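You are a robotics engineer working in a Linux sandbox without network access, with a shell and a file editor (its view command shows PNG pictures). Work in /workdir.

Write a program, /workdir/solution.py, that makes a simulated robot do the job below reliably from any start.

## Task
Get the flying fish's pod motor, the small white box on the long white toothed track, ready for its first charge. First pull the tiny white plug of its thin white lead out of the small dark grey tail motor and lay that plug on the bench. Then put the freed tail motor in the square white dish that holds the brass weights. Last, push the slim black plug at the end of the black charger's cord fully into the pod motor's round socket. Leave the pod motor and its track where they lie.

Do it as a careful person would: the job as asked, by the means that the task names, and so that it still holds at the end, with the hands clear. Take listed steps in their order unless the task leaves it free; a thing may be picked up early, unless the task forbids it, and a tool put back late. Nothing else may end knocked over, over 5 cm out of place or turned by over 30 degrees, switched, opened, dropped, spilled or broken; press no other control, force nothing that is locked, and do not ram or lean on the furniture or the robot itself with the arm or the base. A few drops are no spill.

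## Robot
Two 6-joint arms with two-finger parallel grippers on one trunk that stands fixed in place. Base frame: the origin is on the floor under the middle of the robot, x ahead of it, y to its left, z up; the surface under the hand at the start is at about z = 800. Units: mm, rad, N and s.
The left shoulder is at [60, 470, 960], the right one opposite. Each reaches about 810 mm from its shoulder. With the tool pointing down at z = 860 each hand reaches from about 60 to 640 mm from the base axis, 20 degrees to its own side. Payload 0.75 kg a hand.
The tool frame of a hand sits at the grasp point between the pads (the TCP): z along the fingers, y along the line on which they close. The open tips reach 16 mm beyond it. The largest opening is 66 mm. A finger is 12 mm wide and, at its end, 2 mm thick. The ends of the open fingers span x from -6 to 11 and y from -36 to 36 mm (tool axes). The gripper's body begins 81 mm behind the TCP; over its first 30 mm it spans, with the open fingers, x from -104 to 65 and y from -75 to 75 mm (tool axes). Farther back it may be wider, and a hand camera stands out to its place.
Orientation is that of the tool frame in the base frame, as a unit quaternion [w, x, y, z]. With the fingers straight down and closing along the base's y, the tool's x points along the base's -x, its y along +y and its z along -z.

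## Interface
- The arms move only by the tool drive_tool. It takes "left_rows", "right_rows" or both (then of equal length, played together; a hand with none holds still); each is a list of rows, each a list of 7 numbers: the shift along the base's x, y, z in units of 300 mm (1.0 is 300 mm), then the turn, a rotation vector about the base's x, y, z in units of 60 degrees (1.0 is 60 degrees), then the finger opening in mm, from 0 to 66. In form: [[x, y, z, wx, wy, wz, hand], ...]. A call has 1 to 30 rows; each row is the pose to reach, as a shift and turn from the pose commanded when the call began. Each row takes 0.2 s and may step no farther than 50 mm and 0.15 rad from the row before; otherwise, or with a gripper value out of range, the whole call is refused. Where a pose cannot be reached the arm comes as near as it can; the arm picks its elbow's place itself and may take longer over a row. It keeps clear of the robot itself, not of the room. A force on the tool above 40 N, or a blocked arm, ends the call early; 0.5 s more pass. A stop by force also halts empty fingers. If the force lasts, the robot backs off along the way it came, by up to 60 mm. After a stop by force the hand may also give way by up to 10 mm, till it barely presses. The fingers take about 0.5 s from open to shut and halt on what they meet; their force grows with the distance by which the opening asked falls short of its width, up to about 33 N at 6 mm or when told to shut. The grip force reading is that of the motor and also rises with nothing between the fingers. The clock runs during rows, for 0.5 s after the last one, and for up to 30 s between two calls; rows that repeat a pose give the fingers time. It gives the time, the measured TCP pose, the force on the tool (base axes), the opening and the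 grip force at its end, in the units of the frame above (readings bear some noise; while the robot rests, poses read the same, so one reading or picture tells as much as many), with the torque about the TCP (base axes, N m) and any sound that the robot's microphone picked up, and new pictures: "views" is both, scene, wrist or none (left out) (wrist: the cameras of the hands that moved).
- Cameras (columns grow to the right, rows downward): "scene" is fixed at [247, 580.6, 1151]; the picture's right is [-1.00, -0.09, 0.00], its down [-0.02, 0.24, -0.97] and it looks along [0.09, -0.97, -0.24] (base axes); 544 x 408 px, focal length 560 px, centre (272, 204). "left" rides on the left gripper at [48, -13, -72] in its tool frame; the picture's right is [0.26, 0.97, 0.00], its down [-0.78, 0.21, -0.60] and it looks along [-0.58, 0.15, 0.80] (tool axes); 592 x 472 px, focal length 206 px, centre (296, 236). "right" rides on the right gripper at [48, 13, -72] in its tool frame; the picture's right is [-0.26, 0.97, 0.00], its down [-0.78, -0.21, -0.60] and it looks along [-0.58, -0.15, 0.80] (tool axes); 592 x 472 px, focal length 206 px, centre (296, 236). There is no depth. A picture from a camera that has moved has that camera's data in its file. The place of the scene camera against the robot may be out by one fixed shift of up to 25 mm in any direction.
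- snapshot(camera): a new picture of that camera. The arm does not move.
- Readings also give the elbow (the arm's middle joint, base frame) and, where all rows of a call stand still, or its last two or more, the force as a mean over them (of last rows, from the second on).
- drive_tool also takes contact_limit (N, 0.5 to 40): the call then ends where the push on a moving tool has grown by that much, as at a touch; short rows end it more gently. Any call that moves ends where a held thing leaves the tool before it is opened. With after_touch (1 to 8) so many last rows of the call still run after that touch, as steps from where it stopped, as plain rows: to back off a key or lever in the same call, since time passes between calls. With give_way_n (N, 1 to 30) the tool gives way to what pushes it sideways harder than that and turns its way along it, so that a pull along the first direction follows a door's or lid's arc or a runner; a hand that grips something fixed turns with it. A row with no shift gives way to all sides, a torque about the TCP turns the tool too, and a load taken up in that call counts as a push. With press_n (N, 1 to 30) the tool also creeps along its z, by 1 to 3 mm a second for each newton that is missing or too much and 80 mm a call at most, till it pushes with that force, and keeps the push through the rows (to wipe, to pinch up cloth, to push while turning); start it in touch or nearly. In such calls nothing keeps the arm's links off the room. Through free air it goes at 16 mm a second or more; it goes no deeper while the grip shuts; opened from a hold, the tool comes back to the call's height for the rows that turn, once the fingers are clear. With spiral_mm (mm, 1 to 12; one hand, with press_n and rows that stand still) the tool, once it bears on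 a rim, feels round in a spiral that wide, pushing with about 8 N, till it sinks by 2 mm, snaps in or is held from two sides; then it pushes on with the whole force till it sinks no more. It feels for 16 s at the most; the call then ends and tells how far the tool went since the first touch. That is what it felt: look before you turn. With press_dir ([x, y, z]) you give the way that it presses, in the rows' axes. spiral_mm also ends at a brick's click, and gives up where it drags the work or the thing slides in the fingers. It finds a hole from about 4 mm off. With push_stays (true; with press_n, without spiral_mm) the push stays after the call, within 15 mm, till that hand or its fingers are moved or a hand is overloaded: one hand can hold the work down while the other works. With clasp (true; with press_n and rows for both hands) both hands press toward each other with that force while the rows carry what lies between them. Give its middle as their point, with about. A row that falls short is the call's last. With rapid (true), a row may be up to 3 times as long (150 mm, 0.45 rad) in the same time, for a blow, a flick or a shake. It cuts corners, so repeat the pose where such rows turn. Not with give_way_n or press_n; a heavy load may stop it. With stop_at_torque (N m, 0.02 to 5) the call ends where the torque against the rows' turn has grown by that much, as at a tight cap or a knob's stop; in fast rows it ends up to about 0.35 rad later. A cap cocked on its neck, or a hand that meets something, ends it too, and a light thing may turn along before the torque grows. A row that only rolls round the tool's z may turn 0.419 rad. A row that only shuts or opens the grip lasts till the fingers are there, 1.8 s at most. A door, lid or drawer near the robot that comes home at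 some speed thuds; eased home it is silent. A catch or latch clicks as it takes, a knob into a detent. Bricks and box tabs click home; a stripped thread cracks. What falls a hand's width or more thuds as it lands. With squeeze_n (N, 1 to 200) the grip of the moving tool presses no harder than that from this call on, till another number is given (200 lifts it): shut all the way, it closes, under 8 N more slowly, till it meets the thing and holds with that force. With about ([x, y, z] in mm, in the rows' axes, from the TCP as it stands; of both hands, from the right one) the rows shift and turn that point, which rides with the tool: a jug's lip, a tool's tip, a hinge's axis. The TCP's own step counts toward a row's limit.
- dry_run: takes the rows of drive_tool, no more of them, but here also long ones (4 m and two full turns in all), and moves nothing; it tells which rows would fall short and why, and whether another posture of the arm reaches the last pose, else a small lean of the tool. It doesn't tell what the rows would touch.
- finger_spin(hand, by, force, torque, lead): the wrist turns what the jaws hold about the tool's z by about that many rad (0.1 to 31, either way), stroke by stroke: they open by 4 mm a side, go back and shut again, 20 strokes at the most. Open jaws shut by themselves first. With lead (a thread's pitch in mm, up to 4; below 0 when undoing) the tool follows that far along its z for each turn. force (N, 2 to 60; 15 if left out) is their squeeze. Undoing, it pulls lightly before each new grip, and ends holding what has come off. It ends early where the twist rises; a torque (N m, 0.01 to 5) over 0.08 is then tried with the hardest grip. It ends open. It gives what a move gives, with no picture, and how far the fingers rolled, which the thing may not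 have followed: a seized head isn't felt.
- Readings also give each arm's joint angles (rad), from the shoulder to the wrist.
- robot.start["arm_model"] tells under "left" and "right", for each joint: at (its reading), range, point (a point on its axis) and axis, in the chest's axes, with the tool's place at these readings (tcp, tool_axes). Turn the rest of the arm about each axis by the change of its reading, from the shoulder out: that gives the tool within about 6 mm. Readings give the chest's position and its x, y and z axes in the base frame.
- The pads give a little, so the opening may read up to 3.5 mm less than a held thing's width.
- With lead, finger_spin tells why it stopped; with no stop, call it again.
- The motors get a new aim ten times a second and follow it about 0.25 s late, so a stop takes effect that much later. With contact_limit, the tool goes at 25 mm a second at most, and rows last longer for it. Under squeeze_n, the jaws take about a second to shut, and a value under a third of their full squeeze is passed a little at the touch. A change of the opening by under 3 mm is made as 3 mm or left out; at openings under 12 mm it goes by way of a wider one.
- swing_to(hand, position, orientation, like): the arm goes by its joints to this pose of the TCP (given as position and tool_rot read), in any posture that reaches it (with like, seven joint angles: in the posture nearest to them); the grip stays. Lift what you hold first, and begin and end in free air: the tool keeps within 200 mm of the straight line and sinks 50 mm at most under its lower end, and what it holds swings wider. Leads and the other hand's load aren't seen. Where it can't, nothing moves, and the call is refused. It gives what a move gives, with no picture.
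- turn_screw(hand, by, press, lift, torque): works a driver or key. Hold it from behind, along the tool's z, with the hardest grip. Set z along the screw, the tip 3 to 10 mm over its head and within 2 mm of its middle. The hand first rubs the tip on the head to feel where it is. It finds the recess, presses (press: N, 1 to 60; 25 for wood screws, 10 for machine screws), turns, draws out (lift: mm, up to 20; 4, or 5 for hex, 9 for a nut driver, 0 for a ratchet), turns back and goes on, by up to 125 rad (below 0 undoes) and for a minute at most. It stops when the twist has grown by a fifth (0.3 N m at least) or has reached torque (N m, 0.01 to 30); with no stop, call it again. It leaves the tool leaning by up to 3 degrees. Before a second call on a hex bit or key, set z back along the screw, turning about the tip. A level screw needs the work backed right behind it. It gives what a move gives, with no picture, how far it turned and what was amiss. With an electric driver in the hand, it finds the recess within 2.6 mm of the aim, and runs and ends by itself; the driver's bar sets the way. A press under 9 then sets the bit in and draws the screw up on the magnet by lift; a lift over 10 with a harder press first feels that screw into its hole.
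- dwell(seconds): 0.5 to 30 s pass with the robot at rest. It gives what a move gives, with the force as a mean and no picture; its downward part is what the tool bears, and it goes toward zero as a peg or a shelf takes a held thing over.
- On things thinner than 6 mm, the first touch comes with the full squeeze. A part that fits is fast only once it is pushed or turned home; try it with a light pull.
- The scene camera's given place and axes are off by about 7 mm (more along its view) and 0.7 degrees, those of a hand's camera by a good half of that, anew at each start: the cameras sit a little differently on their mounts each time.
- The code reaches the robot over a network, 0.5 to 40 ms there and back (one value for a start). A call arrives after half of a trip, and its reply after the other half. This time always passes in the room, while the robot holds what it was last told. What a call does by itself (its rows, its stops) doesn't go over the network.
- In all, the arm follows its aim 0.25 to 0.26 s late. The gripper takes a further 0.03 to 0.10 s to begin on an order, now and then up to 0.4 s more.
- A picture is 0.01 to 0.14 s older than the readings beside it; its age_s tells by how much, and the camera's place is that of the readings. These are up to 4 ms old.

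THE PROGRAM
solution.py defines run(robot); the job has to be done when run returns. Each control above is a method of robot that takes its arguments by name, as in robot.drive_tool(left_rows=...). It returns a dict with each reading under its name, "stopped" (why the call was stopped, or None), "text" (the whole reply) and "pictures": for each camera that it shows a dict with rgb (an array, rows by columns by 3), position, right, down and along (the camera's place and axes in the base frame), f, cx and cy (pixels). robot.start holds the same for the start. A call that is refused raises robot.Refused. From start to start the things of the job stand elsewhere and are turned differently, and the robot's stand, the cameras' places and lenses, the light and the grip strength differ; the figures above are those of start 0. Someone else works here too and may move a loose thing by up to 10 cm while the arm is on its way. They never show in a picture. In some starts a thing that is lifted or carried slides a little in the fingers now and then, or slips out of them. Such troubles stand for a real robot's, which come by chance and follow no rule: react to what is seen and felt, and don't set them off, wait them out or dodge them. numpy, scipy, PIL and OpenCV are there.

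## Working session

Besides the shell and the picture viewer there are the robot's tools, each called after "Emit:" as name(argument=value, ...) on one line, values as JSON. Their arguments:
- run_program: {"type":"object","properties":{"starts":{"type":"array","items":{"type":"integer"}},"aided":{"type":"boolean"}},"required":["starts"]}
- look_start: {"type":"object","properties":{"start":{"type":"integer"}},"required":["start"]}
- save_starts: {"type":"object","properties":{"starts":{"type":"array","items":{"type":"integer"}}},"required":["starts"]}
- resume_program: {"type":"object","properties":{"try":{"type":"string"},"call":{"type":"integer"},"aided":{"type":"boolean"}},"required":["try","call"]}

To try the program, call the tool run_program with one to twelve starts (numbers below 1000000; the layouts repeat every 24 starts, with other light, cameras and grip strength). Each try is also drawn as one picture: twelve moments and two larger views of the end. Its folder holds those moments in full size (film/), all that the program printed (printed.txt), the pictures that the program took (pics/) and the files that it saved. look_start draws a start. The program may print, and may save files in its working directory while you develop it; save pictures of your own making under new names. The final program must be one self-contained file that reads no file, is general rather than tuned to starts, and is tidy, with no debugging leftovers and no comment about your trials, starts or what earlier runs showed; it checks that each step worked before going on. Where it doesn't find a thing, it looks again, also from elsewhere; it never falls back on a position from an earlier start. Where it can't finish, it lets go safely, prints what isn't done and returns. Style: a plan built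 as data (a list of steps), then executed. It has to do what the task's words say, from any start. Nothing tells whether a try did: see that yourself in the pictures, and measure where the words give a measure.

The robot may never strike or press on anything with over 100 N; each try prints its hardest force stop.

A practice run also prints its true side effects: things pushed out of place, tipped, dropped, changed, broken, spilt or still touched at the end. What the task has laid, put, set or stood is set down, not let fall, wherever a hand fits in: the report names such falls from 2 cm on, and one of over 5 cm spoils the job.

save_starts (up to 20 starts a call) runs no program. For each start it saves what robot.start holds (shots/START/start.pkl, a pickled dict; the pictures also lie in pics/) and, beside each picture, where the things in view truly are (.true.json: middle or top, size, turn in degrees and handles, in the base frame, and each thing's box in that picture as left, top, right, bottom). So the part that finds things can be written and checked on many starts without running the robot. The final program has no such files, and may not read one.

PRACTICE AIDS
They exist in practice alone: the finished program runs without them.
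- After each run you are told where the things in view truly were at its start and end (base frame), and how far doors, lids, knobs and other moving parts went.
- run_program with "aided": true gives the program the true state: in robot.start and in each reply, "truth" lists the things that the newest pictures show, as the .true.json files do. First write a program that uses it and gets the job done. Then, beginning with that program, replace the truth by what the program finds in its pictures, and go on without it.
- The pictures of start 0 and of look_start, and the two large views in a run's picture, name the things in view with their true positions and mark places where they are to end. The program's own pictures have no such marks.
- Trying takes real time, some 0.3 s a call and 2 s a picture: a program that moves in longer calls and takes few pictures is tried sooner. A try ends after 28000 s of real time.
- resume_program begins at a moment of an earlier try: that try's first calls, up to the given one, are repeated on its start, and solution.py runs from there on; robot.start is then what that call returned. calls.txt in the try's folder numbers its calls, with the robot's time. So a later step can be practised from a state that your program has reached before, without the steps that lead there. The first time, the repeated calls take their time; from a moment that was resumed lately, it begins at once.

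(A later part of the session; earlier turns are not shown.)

```bash
cd /workdir; cat src/g_worker.py
```

```text
# ---------------------------------------------------------------- moving and looking

TRAVEL_HEIGHT = BENCH + 95
WORK_AREA = ((230, 680), (-420, 260))
ALL_YAWS = np.arange(0, 360, 8) * DEG
SLIP = spread((3, 0.7, 0.7), (0.3, 2, 2))


def lookout(x, y):
    """A pose from which the camera overlooks the bench around (x, y)."""
    return aim((x - 25, y, BENCH + 185), np.pi, -15 * DEG)


class Worker:
    """Moves the arms and keeps the world up to date."""

    def __init__(self, robot):
        self.robot = robot
        self.left, self.right = self.arms = [Arm(side, robot.start) for side in ("left", "right")]
        self.pod = Thing("pod motor", "pod", 30, 0.6, 0.66)
        self.dish = Thing("dish", "dish", 100, 0.43, 0.61)
        self.motor = Thing("tail motor", "plugged motor", GEARBOX_WIDTH, 0.4, 0.52)
        self.plug = Thing("charger plug", "plug", 2 * PLUG_RADIUS, 0.4, 0.63)
        self.world = World(self.arms, [self.pod, self.dish, self.motor, self.plug])
        self.weights = []
        self.view = None
        self.sounds = ""

    def held_by(self, arm):
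        return next((thing for thing in self.world.known() if thing.holder is arm), None)

    def take_in(self, reply, commands):
        """Updates the arms from a reply and makes sure that the hands still have what they held."""
        self.sounds += str(reply.get("heard") or "")
        for arm in self.arms:
            before = arm.joints
            arm.read(reply)
            if arm in commands:
                arm.command = arm.joints if reply["stopped"] else commands[arm]
            arm.lead = arm.command - arm.joints
            share = min(1, norm(arm.joints - before) / 0.5)
            self.world.loosen(arm, share * JOINT_PLAY)
            if self.held_by(arm):
                self.world.loosen(self.held_by(arm), share * SLIP)
        for thing in self.world.known():
            if thing.holder and thing.holder.opening < thing.width - 5:
                thing.forget()
                raise Trouble(f"the {thing.name} has slipped out of the fingers")
        return reply

    def drive(self, paths, touching=False):
        """Plays tool paths, {arm: poses}, together."""
        length = max(map(len, paths.values()))
        for first in range(0, length, 28):
            indices = [*range(first, min(first + 28, length))]
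            indices.append(indices[-1])
            rows, commands, before = {}, {}, {arm: arm.joints for arm in paths}
            for arm, path in paths.items():
                rows[arm.side + "_rows"], commands[arm] = arm.rows(path[np.minimum(indices, len(path) - 1)])
            reply = self.take_in(self.robot.drive_tool(views="none", **rows), commands)
            if reply["stopped"]:
                raise Stopped(f"a move was stopped: {reply['stopped']}")
            for arm in () if touching else paths:
                arm.review(arm.joints - before[arm])

    def ease_off(self, *arms):
        """Lets hands that touch something stop pushing on it."""
        for arm in arms:
            arm.relax()
        self.drive({arm: arm.tool[None] for arm in arms}, touching=True)

    def move(self, arm, goal, step=30.0, within=4.0):
        """Goes straight to a pose and trims the place until the readings are within this distance."""
        try:
            self.drive({arm: arm.path(goal, step)})
        except Stopped:
            # At full stretch the joints' friction alone reads as a large force.
            if norm(arm.wrist(arm.tool)) < WRIST_REACH - 40:
                raise
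        for _ in range(6):
            if arm.miss(goal) < within:
                return
            self.drive({arm: arm.path(goal, min(step, 8.0))})
        if arm.miss(goal) > 30:
            raise Trouble(f"the {arm.side} arm does not follow")

    def travel(self, arm, goal, height=TRAVEL_HEIGHT, within=8.0):
        """Goes to a pose by way of a safe height for the fingertips."""
        if norm(arm.wrist(goal)) > WRIST_REACH + 10:
            raise Trouble(f"the place is out of the {arm.side} arm's reach")
        for end in (arm.tool, goal):
            rise = height - tip_of(end)[2]
            if rise > 3:
                self.move(arm, shift(z=rise) @ end, 25, within)
        self.move(arm, goal, 25, within)

    def stay(self, arm, rows, views="none"):
        still = {arm.side + "_rows": [[0.0] * 6 + [arm.asked_opening]] * rows}
        return self.take_in(self.robot.drive_tool(views=views, **still), {arm: arm.command})

    def set_fingers(self, arm, opening):
        arm.asked_opening = float(np.clip(opening, 0, 66))
        self.stay(arm, 3)

    def park(self, *arms):
        for arm in arms:
            goal = lookout(320, 0.6 * arm.shoulder[1])
            if norm(place(goal) - place(arm.tool)) > 25:
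                self.travel(arm, goal, within=15.0)

    def make_way_for(self, arm):
        self.park(*(other for other in self.arms if other is not arm))

    def look(self, arm, *wanted):
        """Takes a picture and learns from the things in it; gives the wanted ones that it missed."""
        self.view = View(self.stay(arm, 1, "wrist")["pictures"][arm.side])
        if not arm.calibrated:
            fingers = match_fingers(self.view, arm)
            if fingers and fingers.quality > 0.8:
                arm.mount, arm.calibrated = inv(fingers.at), True
        missed = list(wanted)
        for thing in [*wanted, *(thing for thing in self.world.known() if thing not in wanted)]:
            self.world.loosen(thing, spread((0, 0, 0.3), (0.3, 0.3, 0)))
            if thing in wanted or self.world.in_sight(self.view, arm, thing):
                match = self.world.track(self.view, arm, thing, thing in wanted)
                if thing.accepts(match) and (thing in wanted or match.surprise < 20):
                    self.world.learn(arm, thing, match)
                    missed = [other for other in missed if other is not thing]
        return missed

    def see(self, arm, *things):
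        """Finds these things again, if need be in a second picture and a little farther off."""
        missed = self.look(arm, *things)
        for thing in missed:
            self.world.loosen(thing, spread(6, 4) if thing.holder else on_surface(6, 6))
        for thing in missed and self.look(arm, *missed):
            raise Lost(thing)

    def discover(self, arm, thing):
        """Searches the arm's last picture for a thing; a better match replaces an earlier find."""
        match = self.world.search(self.view, arm, thing, WORK_AREA, ALL_YAWS)
        if thing.accepts(match) and match.quality > thing.best_find and match.shown > 0.7:
            self.world.adopt(arm, thing, match)
            thing.best_find = match.quality

    def inspect(self, thing):
        """Looks at a thing from near by and at a slant, clear of the fingers; gives the arm that looks."""
        views = all_round((0, 0, 10), (42, -27)) @ shift(-15, 0, -120)
        _, arm, view = best_grip(self.arms, views, [shift(*place(thing.at))], 66, [])
        self.make_way_for(arm)
        arm.asked_opening = 66.0
        self.travel(arm, shift(*place(thing.at)) @ view, within=15.0)
        self.see(arm, thing)
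        return arm

    def servo(self, arm, things, goal, within, step=6.0):
        """Looks and moves until the fingertips are at goal(), a pose worked out from these things."""
        for _ in range(7):
            self.see(arm, *things)
            if arm.miss(goal()) < within and norm(turn_of(inv(arm.tool) @ goal())) < 2.5 * DEG:
                return
            self.move(arm, goal(), step, 0.75 * within)
        raise Trouble(f"the {arm.side} hand does not get to its place")

    def obstacles(self, *left_out, weights=None):
        walls = ((46, 50), (-50, -46))
        blocks = {self.pod: [((-16, 25), about(28), 45), (about(11), about(175), 8)],
                  self.motor: [(about(16), about(42), 57)],
                  self.plug: [(about(5), about(21), 9)],
                  self.dish: [*[(wall, about(50), DISH_RIM) for wall in walls],
                              *[(about(50), wall, DISH_RIM) for wall in walls],
                              *[((x - 5, x + 5), (y - 5, y + 5), DISH_FLOOR + WEIGHT_HEIGHT)
                                for x, y in (self.weights if weights is None else weights)]]}
        return [block(thing.at, *size) for thing in self.world.known() if thing not in left_out
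                for size in blocks.get(thing, [])]

    def reach(self, arm, thing, grip, opening, from_above=False):
        """Brings the open fingers to a tool pose given in a thing's frame."""
        def short_by(distance):
            return thing.at @ (shift(z=distance) @ grip if from_above else grip @ shift(z=-distance))

        arm.asked_opening = opening
        self.travel(arm, short_by(45))
        self.servo(arm, [thing], lambda: short_by(45), 5.0, 12.0)
        self.move(arm, short_by(16), 8.0)
        self.servo(arm, [thing], lambda: short_by(16), 3.0, 3.0)
        self.move(arm, short_by(0), 4.0, 1.2)
        self.servo(arm, [thing], lambda: short_by(0), 1.6, 3.0)

    def check_grip(self, arm, width, what):
        if not width - 4 <= arm.opening <= width + 2.5:
            raise Trouble(f"the {arm.side} fingers stand at {arm.opening} mm on the {what}")

    def pinch(self, arm, width, what):
        self.set_fingers(arm, 0)
        self.check_grip(arm, width, what)

    def grasp(self, arm, thing):
        """Shuts the fingers on a thing, which centres and squares it between them."""
        thing.taken_from = thing.at
        self.pinch(arm, thing.width, thing.name)
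        local = inv(arm.tool) @ thing.at
        across = local[:3, 0] * np.sign(local[1, 0])
        local = pose(np.cross(across, (0, 1, 0)), TIP) @ shift(*-TIP) @ local
        local[1, 3] -= apply(local, [thing.shape.parts[0].mean(0)])[0, 1]
        self.world.assume(thing, arm.tool @ local, spread(1.5, 1.0), arm)

    def carry(self, thing, goal, lift):
        """Carries a held thing to this height above a pose, as low as the things on the way allow."""
        arm = thing.holder
        over = shift(z=lift) @ goal @ inv(thing.local)
        way, height = arm.path(over, 10) @ thing.local, place(goal)[2] + lift
        way[:, 2, 3] = 0
        while clearance(shift(z=height) @ way, thing.shape.point[::5], self.obstacles(thing)).min() < 4:
            height += 2
        self.travel(arm, over, height + tip_of(over)[2] - place(goal)[2] - lift, 4.0)

    def lower(self, arm, touch):
        """Goes down by steps, through the pose of the expected touch, until the hand rests on something."""
        for depth in np.arange(-2, 16, 2.5):
            step, before = shift(z=-depth) @ touch, tip_of(arm.tool)[2]
            arm.relax()
            self.drive({arm: arm.path(step, 3.0)}, touching=True)
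            if tip_of(arm.tool)[2] > max(tip_of(step)[2] + 4.5, before - 1.2):
                return self.ease_off(arm)
        raise Trouble(f"the {arm.side} hand finds nothing under it")

    def touch_bench(self, arm):
        self.lower(arm, shift(z=BENCH + 3 - tip_of(arm.tool)[2]) @ arm.tool)

    def set_down(self, thing, goal, opening):
        """Lowers a held thing onto the surface at a pose and lets go of it there."""
        arm = thing.holder
        self.lower(arm, goal @ inv(thing.local))
        if place(thing.at)[2] > place(goal)[2] + 9:
            raise Trouble(f"the {thing.name} does not get down to its place")
        self.world.assume(thing, level(thing.at, place(goal)[2]), spread((1.5, 1.5, 3), (2, 2, 1)))
        self.back_off(arm, opening)

    def back_off(self, arm, opening):
        """Opens the fingers, lifts them out and draws them back."""
        self.set_fingers(arm, opening)
        self.move(arm, shift(z=25) @ arm.tool, 6.0, 8.0)
        self.move(arm, arm.tool @ shift(z=-35), 12.0, 12.0)
```

```bash
cd /workdir; cat src/h_steps.py; cat exp.py; cat dbg.py; cat build.sh mk.sh
```

```text
# ---------------------------------------------------------------- the steps of the job

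LOOKOUTS = [((470, 70), (490, -170)), ((350, 50), (360, -230)), ((540, 130), (450, -300)),
            ((380, 0), (300, -330))]
ENOUGH_ROOM = 2.3
SEATED_DEPTH = PLUG_TIP - PLUG_SHOULDER
SEAT = shift(*SOCKET) @ shift(y=-PLUG_SHOULDER, z=-PLUG_RADIUS)
FIRM_PUSH = 30.0  # N, as read: about half of it is the joints' friction
TRIES = 5


class Job(Worker):
    unplugged = pushed = connected = False

    def survey(self):
        """Looks over the bench with both hands, from two places or more, for things that are not known."""
        wanted = [thing for thing in self.world.things if thing.local is None]
        for count, spots in enumerate(LOOKOUTS):
            if count >= 2:
                wanted = [thing for thing in wanted if thing.local is None]
            if not wanted:
                return
            for arm in self.arms:
                arm.asked_opening = 66.0
            self.drive({arm: arm.path(lookout(*spot), 30) for arm, spot in zip(self.arms, spots)})
            for arm in self.arms:
                self.look(arm)
                for thing in wanted:
                    self.discover(arm, thing)
        for thing in wanted:
            if thing.local is None:
                raise Lost(thing)

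    def take_motor(self, arm, grip):
        self.make_way_for(arm)
        self.reach(arm, self.motor, grip, MOTOR_OPENING)
        self.grasp(arm, self.motor)

    def stage(self):
        """Moves the tail motor to where the left hand can hold it while the right one pulls its plug."""
        motor, obstacles = self.motor, self.obstacles(self.motor)

        def reached(spots):
            return np.minimum(ease(self.left, spots @ HOLDING_GRIP, MOTOR_OPENING, obstacles),
                              ease(self.right, spots @ LEAD_PLUG_GRIP, 26, obstacles))

        if min(reached(motor.at[None]), freedom(motor.at[None], obstacles)) > 0.4:
            return
        spots = spots_around(motor.at)
        free = freedom(spots, obstacles)
        spots, free = spots[free > 0.3], free[free > 0.3]
        worth = np.minimum(free, reached(spots)) - 0.001 * norm(place(spots) - place(motor.at), axis=1)
        score, arm, grip, goal = best_carry(self.arms, motor.at, spots, worth, obstacles)
        if score < 0:
            raise Trouble("there is no place for the tail motor that both hands reach")
        self.take_motor(arm, grip)
        self.carry(motor, goal, 14)
        self.servo(arm, [motor], lambda: shift(z=14) @ goal @ inv(motor.local), 4.0)
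        self.set_down(motor, goal, MOTOR_OPENING)
        self.see(arm, motor)

    def unplug(self):
        """The left hand holds the tail motor on the bench; the right one draws the lead's plug out."""
        left, right, motor = self.left, self.right, self.motor
        self.travel(right, motor.at @ shift(y=-70, z=60) @ LEAD_PLUG_GRIP)
        self.see(right, motor)
        self.reach(left, motor, HOLDING_GRIP, MOTOR_OPENING)
        self.grasp(left, motor)
        self.see(left, motor)
        self.reach(right, motor, LEAD_PLUG_GRIP, 26)
        self.pinch(right, LEAD_PLUG_WIDTH, "lead's plug")
        try:
            self.move(right, motor.at @ shift(y=-PULL_LENGTH) @ inv(motor.at) @ right.tool, 3.0)
            if "pop" not in self.sounds:
                self.see(left, motor)
                self.check_grip(right, LEAD_PLUG_WIDTH, "lead's plug")
                if tip_of(inv(motor.at) @ right.tool)[1] > tip_of(LEAD_PLUG_GRIP)[1] - PULL_LENGTH / 2:
                    raise Trouble("the lead's plug does not come out")
                self.unplugged = True
        finally:
            if self.unplugged or "pop" in self.sounds:
                self.unplugged, motor.shape = True, SHAPES["motor"]
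        self.touch_bench(right)
        self.back_off(right, 22)
        self.set_down(motor, level(motor.at, BENCH), MOTOR_OPENING)
        self.see(left, motor)

    def way_into_dish(self, spots, worth, weights=None):
        return best_carry(self.arms, self.motor.at, self.dish.at @ spots, worth,
                          self.obstacles(self.motor, weights=weights), 5.0)

    def free_berth(self):
        spots, rooms = berths(self.weights)
        return self.way_into_dish(spots, np.where(rooms > ENOUGH_ROOM, np.minimum(rooms / 4, 1), -1))

    def make_room(self):
        """Shifts weights a little within the dish until the motor fits along one of its walls."""
        for _ in range(4):
            arm = self.inspect(self.dish)
            self.weights = find_weights(self.view, inv(arm.camera) @ self.dish.at)
            if self.free_berth()[0] > 0:
                return
            options = []
            for berth in wall_spots(DISH_INSIDE - MOTOR_FOOT[0] - ENOUGH_ROOM, 0)[:, 0]:
                in_way = gap_to_motor(berth, np.array(self.weights)) < ENOUGH_ROOM
                if in_way.any():
                    weight, others = self.weights[in_way.argmax()], np.delete(self.weights, in_way.argmax(), 0)
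                    places = np.linspace(weight, new_place_for(weight, others, berth), 3)
                    spots = upright(*places.T, DISH_FLOOR, 0)
                    score, arm, grip = best_grip(self.arms, all_round((0, 0, 6.5), (20, 27, 34)),
                                                 self.dish.at @ spots, WEIGHT_OPENING,
                                                 self.obstacles(weights=others), 5.0)
                    score = min(score, self.way_into_dish(berth[None], 1, others)[0]) / in_way.sum()
                    options.append((score, arm, spots[0] @ grip, spots[-1] @ grip))
            score, *how = max(options, key=lambda option: option[0], default=[-1])
            if score < 0:
                break
            self.shift_weight(*how)
        raise Trouble("there is no room for the tail motor in the dish")

    def shift_weight(self, arm, start, goal):
        """Carries a weight just above the floor between two tool poses in the dish's frame."""
        dish = self.dish
        self.make_way_for(arm)
        self.reach(arm, dish, start, WEIGHT_OPENING, from_above=True)
        self.pinch(arm, 2 * WEIGHT_RADIUS, "weight")
        lift = shift(z=tip_of(arm.tool)[2] - tip_of(dish.at @ start)[2] + 6)
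        self.move(arm, shift(z=6) @ arm.tool, 3.0, 2.5)
        self.move(arm, dish.at @ lift @ goal, 4.0, 2.0)
        self.lower(arm, dish.at @ goal)
        self.back_off(arm, WEIGHT_OPENING)

    def stow(self):
        motor, dish = self.motor, self.dish
        score, arm, grip, goal = self.free_berth()
        if score < 0:
            raise Trouble("there is no room for the tail motor in the dish")
        berth = inv(dish.at) @ goal
        self.take_motor(arm, grip)
        self.carry(motor, dish.at @ berth, 27)
        for height, within in ((27, 2.5), (19, 1.6)):
            self.servo(arm, [motor, dish], lambda: shift(z=height) @ dish.at @ berth @ inv(motor.local),
                       within, 3.0)
        self.set_down(motor, dish.at @ berth, GEARBOX_WIDTH + 9)
        self.see(arm, motor, dish)

    def stowed(self):
        """Whether the tail motor stands free on the dish's floor."""
        at = inv(self.dish.at) @ self.motor.at
        return (not self.motor.holder and room_in_dish(at[None], [])[0] > -4
                and place(at)[2] < DISH_FLOOR + 6 and at[2, 2] > np.cos(12 * DEG))

    def plug_offset(self):
        """Where the charger plug's tip is from the socket's mouth, by both cameras; y is its depth."""
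        self.see(self.right, self.pod, self.plug)
        self.look(self.left, self.pod, self.plug)
        return apply(inv(self.pod.at) @ self.plug.at, [(0, PLUG_TIP, PLUG_RADIUS)])[0] - SOCKET

    def before_socket(self, gap, above=0.0):
        return self.pod.at @ SEAT @ shift(y=-gap - SEATED_DEPTH, z=above)

    def present_plug(self, gap, above=0.0):
        """The tool pose that brings the held charger plug's tip to this gap before the socket."""
        return self.before_socket(gap, above) @ inv(self.plug.local)

    def connect(self):
        """The right hand brings the charger's plug and pushes it in while the left one holds the pod."""
        left, right, pod, plug = self.left, self.right, self.pod, self.plug
        if self.pushed:
            return
        self.make_way_for(right)
        self.reach(right, plug, PLUG_GRIP, 30)
        self.touch_bench(right)
        self.grasp(right, plug)
        self.see(right, plug)
        self.carry(plug, self.before_socket(50), 4)
        self.see(right, pod, plug)
        self.reach(left, pod, POD_GRIP, 58)
        self.pinch(left, pod.width, pod.name)
        self.world.loosen(pod, on_surface(2, 1.5))
        self.see(left, pod)
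        self.move(right, self.present_plug(14, 2), 3.0, 1.5)
        self.plug_offset()
        if not any(self.enter_socket() and self.push_home() for _ in range(5)):
            raise Trouble("the charger plug does not go into the socket")
        self.pushed = True
        self.world.assume(plug, pod.at @ SEAT, spread(3, 4))
        self.back_off(right, 24)
        self.world.loosen(pod, on_surface(2, 3))
        self.back_off(left, 58)

    def enter_socket(self):
        """Lines the plug up and feeds its tip in; tells whether it is still in line."""
        right = self.right
        self.move(right, self.present_plug(6, 1), 3.0, 1.5)
        self.plug_offset()
        for _ in range(8):
            self.move(right, self.present_plug(3), 1.5, 1.0)
            if norm(self.plug_offset()[::2]) < 0.9:
                break
        self.drive({right: right.path(self.present_plug(-6), 1.0)}, touching=True)
        self.world.loosen(self.pod, on_surface(0.5, 1))
        self.world.loosen(self.plug, spread(1, 1))
        return norm(self.plug_offset()[::2]) < 2

    def push(self):
        """Both hands push against each other along the socket, harder each time, up to a firm push."""
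        left, right = self.arms
        stand, beyond = left.tool, self.present_plug(-SEATED_DEPTH - 2)
        self.sounds = ""
        with contextlib.suppress(Stopped):
            for _ in range(5):
                self.drive({left: left.path(stand, 2.0), right: right.path(beyond, 2.0)}, touching=True)
                if max(norm(left.force), norm(right.force)) > FIRM_PUSH:
                    break
        self.ease_off(left, right)
        self.world.loosen(self.pod, on_surface(1.5, 3))
        self.world.loosen(self.plug, spread(1.5, 2))

    def push_home(self):
        """Pushes as long as the plug's tip is in the socket; tells whether the plug is home."""
        for _ in range(3):
            self.push()
            if "snap" in self.sounds:
                return True
            depth = self.plug_offset()[1]
            if depth < 2:
                return False
        return depth > SEATED_DEPTH - 1

    def check_connection(self):
        """Looks from either hand, near and farther off, whether the charger plug sits in the socket."""
        sides = (self.right, SEAT @ PLUG_GRIP), (self.left, POD_GRIP)
        for distance, (arm, grip) in itertools.product((78, 115), sides):
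            self.travel(arm, self.pod.at @ grip @ shift(z=-distance), BENCH + 80, 15.0)
            self.see(arm, self.pod)
            seat = inv(arm.camera) @ self.pod.at @ SEAT
            match = self.view.refine(SHAPES["seated plug"], seat, seat, spread(1, (0.3, 2, 0.3)))
            if match and match.quality > 0.35 and abs(place(inv(seat) @ match.at)[1]) < 2.5:
                self.connected = True
                return
        self.pushed = False
        raise Lost(self.plug)

    def put_back(self, thing):
        """Sets a held thing down again where it was taken up."""
        arm = thing.holder
        if thing is self.plug:
            self.move(arm, thing.at @ shift(y=-15) @ inv(thing.local), 3.0)
        if norm(place(thing.at) - place(thing.taken_from)) > 8:
            self.carry(thing, thing.taken_from, 10)
        self.set_down(thing, thing.taken_from, thing.width + 12)

    def clear_hands(self):
        """Lets go of everything, low down, and parks the hands."""
        for arm in (self.right, self.left):
            for _ in range(3):
                with contextlib.suppress(Trouble, self.robot.Refused):
                    if self.held_by(arm):
                        self.put_back(self.held_by(arm))
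                    elif tip_of(arm.tool)[2] < BENCH + 60:
                        self.back_off(arm, arm.opening + 14)
                    self.park(arm)
                    break

    def achieve(self, step):
        """Works through a step's actions, afresh after any trouble, until its check passes."""
        for _ in range(TRIES):
            try:
                self.survey()
                for action in step.actions:
                    if not step.check(self):
                        action(self)
                if step.check(self):
                    return True
                raise Trouble("the result is not as it should be")
            except (Trouble, self.robot.Refused) as trouble:
                print(f"Trouble on the way to {step.goal}: {trouble}")
                self.clear_hands()
                self.world.unsettle()
                if isinstance(trouble, Lost):
                    trouble.thing.forget()
        return False


# ---------------------------------------------------------------- the plan

Step = collections.namedtuple("Step", "goal actions check")

PLAN = [
    Step("pull the lead's plug out of the tail motor and lay it on the bench",
         [Job.stage, Job.unplug], lambda job: job.unplugged),
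    Step("put the tail motor in the dish", [Job.make_room, Job.stow], Job.stowed),
    Step("push the charger's plug into the pod motor's socket",
         [Job.connect, Job.check_connection], lambda job: job.connected)]


def run(robot):
    job = Job(robot)
    left_to_do = list(itertools.dropwhile(job.achieve, PLAN))
    job.clear_hands()
    for step in left_to_do:
        print(f"Not done: {step.goal}")
    if not left_to_do:
        print("The job is done.")
_run=run
_Job_init=Job.__init__
def _init(s,r): _Job_init(s,r);STATE['job']=s
Job.__init__=_init
for _n in 'survey stage unplug make_room shift_weight stow connect enter_socket push_home push check_connection clear_hands put_back'.split():
    def _mk(n):
        old=getattr(Job,n)
        def f(s,*a,**k):
            print('==',n,'t',LOG[-1][2]['clock']);r=old(s,*a,**k)
            if r is not None: print('   ->',r)
            return r
        setattr(Job,n,f);return old,f
    _o,_f=_mk(_n)
    for _s in PLAN: _s.actions[:]=[_f if x is _o else x for x in _s.actions]
def run(robot):
    try: _run(Rec(robot))
    except Exception: print(traceback.format_exc()[-700:],loud=True)
    finish(STATE['job'])


# ================= DEBUG =================
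import pickle,time,traceback
np.set_printoptions(precision=1,suppress=True,linewidth=220)
import builtins
_F=[]
def print(*a,**k):
    if not _F: _F.append(open('dbg.txt','w'))
    builtins.print(*a,file=_F[0],flush=True)
    if k.get('loud') or str(a[0]).startswith(('Trouble','Not done','The job')): builtins.print(len(LOG)-1,*a)
LOG=[];STATE=dict(n=0,items=[],line='',t0=time.time())
def _overlay(view,items):
    o=cv2.resize(view.rgb[:340,96:496,::-1],None,fx=2,fy=2,interpolation=cv2.INTER_CUBIC);o=(255*(np.clip(o,0,255)/255)**.75).astype('u1');off=np.array([96,0]);s=2
    for shape,at,ok in items:
        _,px,n,t,wt=view.edges(shape,at)
        for p,ww in list(zip((px-off)*s+.5,wt))[::2]:
            if ww>0 and abs(p).max()<5000: cv2.circle(o,(int(p[0]*8),int(p[1]*8)),4,(0,255,0) if ok else (0,0,255),-1,cv2.LINE_AA,3)
    return o
class Rec:
    def __init__(s,r): s.r=r;s.start=r.start;s.Refused=r.Refused;s.keep('start',{},r.start)
    def keep(s,name,kw,o):
        e={k:v for k,v in o.items() if k!='pictures'};e['pictures']={c:{k:(cv2.imencode('.png',v)[1] if k=='rgb' else v) for k,v in p.items()} for c,p in o.get('pictures',{}).items()};LOG.append((name,kw,e))
    def __getattr__(s,name):
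        def f(**kw):
            o=getattr(s.r,name)(**kw);s.keep(name,kw,o)
            if o.get('stopped') or 'reach' in o['text'] or o.get('sound') or 'heard' in o['text']: print('   !',len(LOG)-1,o.get('stopped'),[l for l in o['text'].split('\n') if not l.startswith(('left','right','chest','clock'))])
            return o
        return f
VERBOSE=True
def _wrap(cls,name):
    def deco(f):
        old=getattr(cls,name);setattr(cls,name,lambda *a,**k:f(old,*a,**k))
    return deco
@_wrap(Worker,'drive')
def _(old,s,paths,*aa,**k):
    o=old(s,paths,*aa,**k)
    for a,p in paths.items():
        if VERBOSE: print('%3d mv %s n%d t%.0f'%(len(LOG)-1,a.side[0],len(p),LOG[-1][2]['clock']),tip_of(a.tool),'err',tip_of(a.tool)-tip_of(p[-1]),turn_of(a.tool@inv(p[-1]))/DEG,'F',a.force.round(),'w',a.opening)
    return o
@_wrap(Worker,'set_fingers')
def _(old,s,a,w):
    old(s,a,w);print('%3d fingers %s %.0f ->'%(len(LOG)-1,a.side[0],w),a.opening,LOG[-1][2][a.side+'_grip_force'],tip_of(a.tool),'F',a.force.round())
@_wrap(World,'track')
def _(old,s,v,a,t,*r):
    g,_,d=s.expect(a,t);m=old(s,v,a,t,*r);LOG[-1][2].setdefault('tracks',[]).append(dict(name=t.name,side=a.side,shape=[k for k in SHAPES if SHAPES[k] is t.shape][0],guess=g,doubt=d,free=np.packbits(v.free>0),at=m and m.at,q=m and m.quality,ok=t.accepts(m),held=t.holder and t.holder.side,cam=a.camera,tool=a.tool))
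    if m:
        e=twist_of(inv(g)@m.at);STATE['line']+=' | %s d%.0f q%.2f s%.2f e%.1f/%.1f m%.0f%s'%(t.name[:4],norm(place(g)),m.quality,m.shown,norm(e[3:]),norm(e[:3])/DEG,m.surprise,'' if t.accepts(m) else ' X');STATE['items'].append((t.shape,m.at,t.accepts(m)))
    else: STATE['line']+=' | %s none'%t.name[:4]
    return m
@_wrap(World,'search')
def _(old,s,v,a,t,*r):
    m=old(s,v,a,t,*r);print('    search',t.name,m and ('q%.2f s%.2f m%.0f'%(m.quality,m.shown,m.surprise),place(a.camera@m.at),round(yaw_of(a.camera@m.at)/DEG)));return m
@_wrap(Job,'plug_offset')
def _(old,s):
    r=old(s);print('    REL',r,turn_of(inv(s.pod.at)@s.plug.at)/DEG);return r
_fw=find_weights
def find_weights(*a):
    r=_fw(*a);print('    weights',np.array(r).tolist() and np.array(r).round(1).tolist());return r
@_wrap(Worker,'look')
def _(old,s,a,*w,**k):
    STATE.update(items=[],line='');r=old(s,a,*w,**k);n=len(LOG)-1;print('%3d look %s'%(n,a.side[0])+STATE['line'])
    o=_overlay(s.view,STATE['items']);cv2.putText(o,'%d %s'%(n,a.side[0]),(4,24),0,.8,(0,255,255),2);cv2.imwrite('o%03d.jpg'%n,o);return r
def finish(job):
    for t in job.world.known(): print('est',t.name,place(t.at),round(yaw_of(t.at)/DEG,1))
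    print('offsets',[a.offsets/DEG for a in job.arms],'calls',len(LOG),'real',round(time.time()-STATE['t0']))
    pickle.dump(LOG,open('log.pkl','wb'))
#!/bin/bash
cd /workdir; cat src/[a-y]_*.py > core.py
#!/bin/bash
cd /workdir; ./build.sh; cat core.py dbg.py ${1:-exp.py} > solution.py; python3 -c "import solution"
```

```bash
cd /workdir; cat sub.py d.sh zm.py zp.py sh.py; ls runs | tail -30; ls shots | wc -l; nproc
```

```text
def sub(f,a,b):
    f='/workdir/src/'+f if '/' not in f else f
    s=open(f).read();assert a in s,(f,a);open(f,'w').write(s.replace(a,b,1))
def cut(f,a,b,new):
    f='/workdir/src/'+f if '/' not in f else f
    s=open(f).read();i=s.index(a);j=s.index(b,i) if b else len(s);open(f,'w').write(s[:i]+new+s[j:])
#!/bin/bash
# d.sh RUN START [from to] : compact debug log
f=$(printf "/workdir/runs/%03d_start%s/dbg.txt" $1 $2)
awk -v a=${3:-0} -v b=${4:-9999} '{ if ($1+0>0) n=$1+0; if (n>=a && n<=b) print }' $f | sed -E 's/ +/ /g; s/\[ /[/g; s/ \]/]/g; s/(err \[[^]]*\]) \[[^]]*\]/\1/; s/\.([] ])/\1/g; s/array//g' | cut -c1-${W:-130} | { if [ -n "$Q" ]; then grep -v ' mv '; else cat; fi; }
import sys,pickle
from core import *
from replay import load,full
def views(run,start,name='tail motor',ids=None):
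    L=load(str(run),str(start));out=[]
    for i,(n,kw,e) in enumerate(L):
        for t in e.get('tracks',[]):
            if t['name']==name and t['at'] is not None and (ids is None or i in ids):
                v=View(full(e)['pictures'][t['side']]);v.free=np.unpackbits(t['free'])[:v.grey.size].reshape(v.grey.shape).astype('f4');out.append((i,v,t))
    return out
def crop(v,at,shape=None,half=70,z=5,c=(0,0,25),gam=.6):
    p=v.project(apply(at,[c]))[0].round().astype(int);x,y=np.clip(p-half,0,np.array(v.grey.shape[::-1])-2*half)
    o=cv2.resize(v.rgb[y:y+2*half,x:x+2*half,::-1],None,fx=z,fy=z,interpolation=cv2.INTER_CUBIC);o=(255*(np.clip(o,0,255)/255)**gam).astype('u1')
    if shape is not None:
        for q in v.edges(shape,at)[1]:
            if abs(q).max()<2000: cv2.circle(o,tuple((((q-(x,y)+.5)*z-.5)*8).round().astype(int).tolist()),6,(0,255,0),-1,cv2.LINE_AA,3)
    return o
def tile(ims,c,f='v/a.png'):
    ims=list(ims);ims+=[0*ims[0]]*(-len(ims)%c);cv2.imwrite(f,np.vstack([np.hstack(ims[i:i+c]) for i in range(0,len(ims),c)]))
if __name__=='__main__':
    V=views(17,0,ids=(14,18,22,27,31,35))
    tile([crop(v,t['at'],half=65) for i,v,t in V],3)
import sys
from zm import *
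run,start=sys.argv[1:3];ids=tuple(map(int,sys.argv[3].split(',')));ims=[]
for i,v,t in views(run,start,'charger plug',ids):
    o=crop(v,t['at'],SHAPES['plug'] if len(sys.argv)<5 else None,48,4,c=(0,10,4.5),gam=.55);cv2.putText(o,'%d%s q%.2f'%(i,t['side'][0],t['q']),(4,20),0,.7,(0,255,255),2);ims.append(o)
tile(ims,4)
import sys,glob
from mont import *
d=glob.glob('runs/%03d_start%s'%(int(sys.argv[1]),sys.argv[2]))[0];F=sorted(glob.glob(d+'/o*.jpg'))
if len(sys.argv)>3:
    a=sys.argv[3]
    if '-' in a: lo,hi=map(int,a.split('-'));F=[f for f in F if lo<=int(f[-7:-4])<=hi]
    else: F=[f for f in F if int(f[-7:-4]) in map(int,a.split(','))]
n=len(F);c=2 if n<=4 else 3 if n<=9 else 4
mont(F[:16],c,'v/a.png',min(1,1600/c/800))
016_start0
017_start0
018_start0
019_start0
020_start1
021_start0
021_start1
022_start2
022_start3
022_start4
022_start5
022_start6
022_start7
023_start10
023_start11
023_start12
023_start13
023_start8
023_start9
024_start14
024_start15
024_start16
024_start17
024_start18
024_start19
024_start20
024_start21
024_start22
024_start23
999_start0
24
2
```

```bash
cd /workdir; ls runs/024_start18 | head -20; Q=1 W=200 ./d.sh 24 18 | sed -n 1,90p
```

```text
calls.txt
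dbg.txt
film
film.png
log.pkl
o002.jpg
o003.jpg
o005.jpg
o006.jpg
o008.jpg
o009.jpg
o011.jpg
o012.jpg
o017.jpg
o019.jpg
o021.jpg
o026.jpg
o035.jpg
o039.jpg
o044.jpg
== survey t 0.0
 2 look l
 search pod motor ('q0.39 s1.00 m5', ([504.6, 195.7, 801.6]), 91)
 search dish ('q0.78 s1.00 m2', ([456 , 124.5, 805.6]), 0)
 search tail motor ('q0.57 s1.00 m1', ([475.1, -83.1, 798.7]), -4)
 search charger plug ('q0.45 s1.00 m0', ([522.9, 238.8, 800]), -80)
 3 look r | tail d267 q0.54 s1.00 e24.6/6.0 m3
 search pod motor ('q0.32 s0.80 m3', ([525.8, -378.8, 798.8]), 116)
 search dish ('q0.22 s0.77 m3', ([521.2, -398.7, 798.8]), 30)
 search tail motor ('q0.54 s1.00 m0', ([482.1, -79.8, 799.7]), -1)
 search charger plug ('q0.47 s1.00 m0', ([491.4, -390.1, 800.1]), -60)
 5 look l | dish d325 q0.68 s1.00 e1.6/0.1 m0
 search pod motor ('q0.87 s1.00 m3', ([342.7, 26.6, 802.6]), -1)
 search dish ('q0.67 s1.00 m0', ([442.7, 119.1, 799.8]), 93)
 search tail motor ('q0.34 s0.67 m0', ([564.5, 223.3, 800]), -41)
 search charger plug ('q0.53 s1.00 m0', ([426.8, 168.9, 800]), -87)
 6 look r
 search pod motor ('q0.27 s1.00 m0', ([358.1, -227.4, 800.1]), 41)
 search dish ('q0.22 s1.00 m6', ([393.8, -109.3, 803.7]), 89)
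 search tail motor ('q0.61 s0.40 m2', ([496.8, -395.2, 800]), 34)
 search charger plug ('q0.55 s1.00 m0', ([360.2, -209.3, 800.2]), 0)
 8 look l
 search charger plug ('q0.46 s1.00 m0', ([471.4, 169.1, 800.4]), -88)
 9 look r | tail d346 q0.50 s0.99 e3.7/0.6 m1
 search charger plug ('q0.45 s1.00 m0', ([492.5, -69.3, 800]), 0)
 11 look l | pod d270 q0.79 s1.00 e2.1/0.5 m1 | dish d330 q0.68 s0.90 e0.9/0.2 m0 | tail d331 q0.58 s0.76 e1.5/0.1 m1
 search charger plug ('q0.72 s0.77 m0', ([360.4, -210.2, 799.9]), -2)
 12 look r | char d319 q0.45 s1.00 e3.6/0.4 m0
 search charger plug ('q0.39 s1.00 m0', ([475.9, -368.5, 800.3]), -62)
== stage t 65.6
 17 look r | tail d155 q0.55 s1.00 e6.6/0.5 m3
 19 look r | tail d126 q0.56 s1.00 e0.3/0.1 m0
 21 look r | tail d112 q0.57 s1.00 e0.4/0.5 m1
 22 fingers r 0 -> 21.1 32.8 [482.9 -81 818.2] F [-6 -4 4]
 26 look r | tail d113 q0.61 s0.54 e1.1/1.5 m1
 32 fingers r 40 -> 40.1 0.2 [465.6 -52.2 813.5] F [7 6 3]
 35 look r | tail d161 q0.55 s1.00 e1.5/2.2 m1 | pod d229 q0.68 s0.72 e2.2/0.6 m1
== unplug t 103.8
 39 look r | tail d206 q0.52 s0.81 e3.6/1.9 m10
 44 look l | tail d161 q0.57 s1.00 e4.5/0.4 m1 | dish d211 q0.84 s0.54 e2.3/0.6 m2 | char d275 q0.64 s1.00 e2.1/0.8 m2
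 47 look l | tail d131 q0.63 s1.00 e0.9/0.4 m0 | char d244 q0.54 s1.00 e0.9/0.5 m1
 49 look l | tail d128 q0.62 s1.00 e0.3/0.1 m0 | char d245 q0.56 s1.00 e0.8/0.2 m1
 51 look l | tail d117 q0.64 s1.00 e0.5/0.3 m1
 52 fingers l 0 -> 21.1 33.2 [467.9 -52.2 816.8] F [-17 19 2]
 53 look l | tail d117 q0.62 s0.92 e0.8/1.0 m1
 57 look r | tail d163 q0.51 s0.73 e2.3/1.0 m2
 59 look r | tail d131 q0.56 s0.73 e1.2/0.6 m1
 64 look r | tail d118 q0.54 s0.69 e0.8/1.1 m5
 65 fingers r 0 -> 10.7 33.2 [476.7 -91.3 811.9] F [-6 -2 -2]
Trouble on the way to pull the lead's plug out of the tail motor and lay it on the bench: the right fingers stand at 10.7 mm on the lead's plug
== clear_hands t 148.2
 66 fingers r 25 -> 24.7 0.1 [477.1 -91.5 812.5] F [-0 -0 -7]
== put_back t 159.5
 76 fingers l 34 -> 33.2 0.1 [470.2 -52.9 816.9] F [8 -7 2]
== survey t 177.7
== stage t 177.7
== unplug t 177.7
 85 look r | tail d206 q0.57 s0.81 e4.4/1.6 m1
 89 look l | tail d159 q0.60 s1.00 e1.1/0.2 m0 | char d269 q0.61 s1.00 e1.6/0.9 m0
 91 look l | tail d131 q0.66 s1.00 e0.7/0.3 m0 | char d246 q0.55 s1.00 e1.8/0.4 m1
 96 look l | tail d116 q0.64 s1.00 e0.4/0.4 m1
 97 fingers l 0 -> 21.1 32.9 [470.3 -51.9 816.3] F [-12 12 2]
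 98 look l | tail d116 q0.63 s0.92 e0.3/1.3 m1
102 look r | tail d164 q0.56 s0.73 e3.0/0.7 m1
104 look r | tail d132 q0.56 s0.73 e1.3/0.3 m1
106 look r | tail d118 q0.55 s0.70 e0.6/0.4 m1
107 fingers r 0 -> 6.0 32.4 [480.3 -92.1 811] F [-5 -5 3]
 ! 108 None ['heard: pop']
113 fingers r 22 -> 21.9 0.0 [490.1 -124.1 805.4] F [-1 -2 4]
121 fingers l 40 -> 40.1 0.1 [472 -50.7 811.2] F [1 1 4]
124 look l | tail d164 q0.64 s0.99 e8.7/7.7 m9 | char d271 q0.61 s1.00 e5.0/0.7 m3
== survey t 242.4
== make_room t 242.4
131 look r | dish d215 q0.90 s1.00 e8.4/1.5 m2 | tail d185 q0.49 s1.00 e3.5/0.6 m3
 weights [[-19.6, -0.1], [20.4, 19.2], [0.4, -20.2]]
== shift_weight t 256.9
138 look l | dish d156 q0.80 s0.61 e0.9/0.8 m1
140 look l | dish d156 q0.83 s0.59 e0.4/0.3 m0
143 look l | dish d126 q0.63 s0.57 e0.4/0.2 m0
146 look l | dish d111 q0.55 s0.58 e0.3/0.1 m0
147 fingers l 0 -> 9.4 32.9 [423.5 111.4 810.5] F [-9 6 1]
155 fingers l 24 -> 24.5 0.1 [444.8 116.4 809.7] F [-3 4 4]
161 look l | dish d219 q0.87 s1.00 e2.4/0.8 m1 | pod d302 q0.83 s0.78 e4.7/0.8 m1
 weights [[3.9, 2.6], [0.2, -20.4], [20.4, 19.7]]
== stow t 302.9
166 look l | tail d156 q0.62 s1.00 e2.2/0.9 m2 | dish d211 q0.83 s0.94 e0.9/0.4 m2 | char d274 q0.64 s0.66 e1.7/0.2 m1
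169 look l | tail d132 q0.64 s1.00 e0.2/0.3 m0
172 look l | tail d117 q0.63 s1.00 e0.5/0.6 m2
173 fingers l 0 -> 21.1 33.6 [474.5 -52.8 816.9] F [-11 13 2]
177 look l | tail d116 q0.62 s0.91 e0.4/0.4 m0 | dish d145 q0.69 s0.51 e2.5/0.4 m0 | pod d195 q0.83 s1.00 e0.9/0.7 m1
```

```bash
cd /workdir; W=200 ./d.sh 24 18 53 66;  W=200 ./d.sh 24 18 102 108; python3 sh.py 24 18 59,64,104,106
```

```text
 53 look l | tail d117 q0.62 s0.92 e0.8/1.0 m1
 54 mv r n2 t134 [495.9 -160 889] err [-2.5 -1.2 -6] F [-4 -1 -9] w 26.2
 55 mv r n2 t136 [484.7 -115.2 894.2] err [0.8 -0.1 -0.8] F [-12 -7 0] w 26.2
 56 mv r n2 t137 [482.9 -115.6 850.2] err [-1.1 -0.5 1.7] F [5 3 6] w 26.2
 57 look r | tail d163 q0.51 s0.73 e2.3/1.0 m2
 58 mv r n4 t140 [478.2 -100.6 821.8] err [-1.2 0.1 -2.4] F [6 3 4] w 26.2
 59 look r | tail d131 q0.56 s0.73 e1.2/0.6 m1
 60 mv r n4 t142 [481.4 -90.3 815] err [4.6 1.9 4.3] F [-5 -5 4] w 26.2
 61 mv r n2 t144 [475.9 -92 807.4] err [-1 0.2 -3.3] F [10 5 2] w 26.2
 62 mv r n1 t145 [474.9 -92.8 807.9] err [-2 -0.6 -2.8] F [-4 -2 -8] w 26.2
 63 mv r n1 t146 [476.5 -91.5 811.1] err [-0.3 0.7 0.4] F [-5 -1 -7] w 26.2
 64 look r | tail d118 q0.54 s0.69 e0.8/1.1 m5
 65 fingers r 0 -> 10.7 33.2 [476.7 -91.3 811.9] F [-6 -2 -2]
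Trouble on the way to pull the lead's plug out of the tail motor and lay it on the bench: the right fingers stand at 10.7 mm on the lead's plug
== clear_hands t 148.2
 66 fingers r 25 -> 24.7 0.1 [477.1 -91.5 812.5] F [-0 -0 -7]
102 look r | tail d164 q0.56 s0.73 e3.0/0.7 m1
103 mv r n4 t214 [480.7 -100.1 823.7] err [-1.2 0.3 -1.6] F [-16 -11 3] w 24.7
104 look r | tail d132 q0.56 s0.73 e1.3/0.3 m1
105 mv r n4 t217 [479.3 -92.3 811.3] err [-0.3 -0.2 -0.5] F [-15 -9 4] w 24.7
106 look r | tail d118 q0.55 s0.70 e0.6/0.4 m1
107 fingers r 0 -> 6.0 32.4 [480.3 -92.1 811] F [-5 -5 3]
 ! 108 None ['heard: pop']
108 mv r n12 t223 [487 -125.3 806] err [-1.3 0.8 -4.4] F [19 10 -7] w 6.0
```

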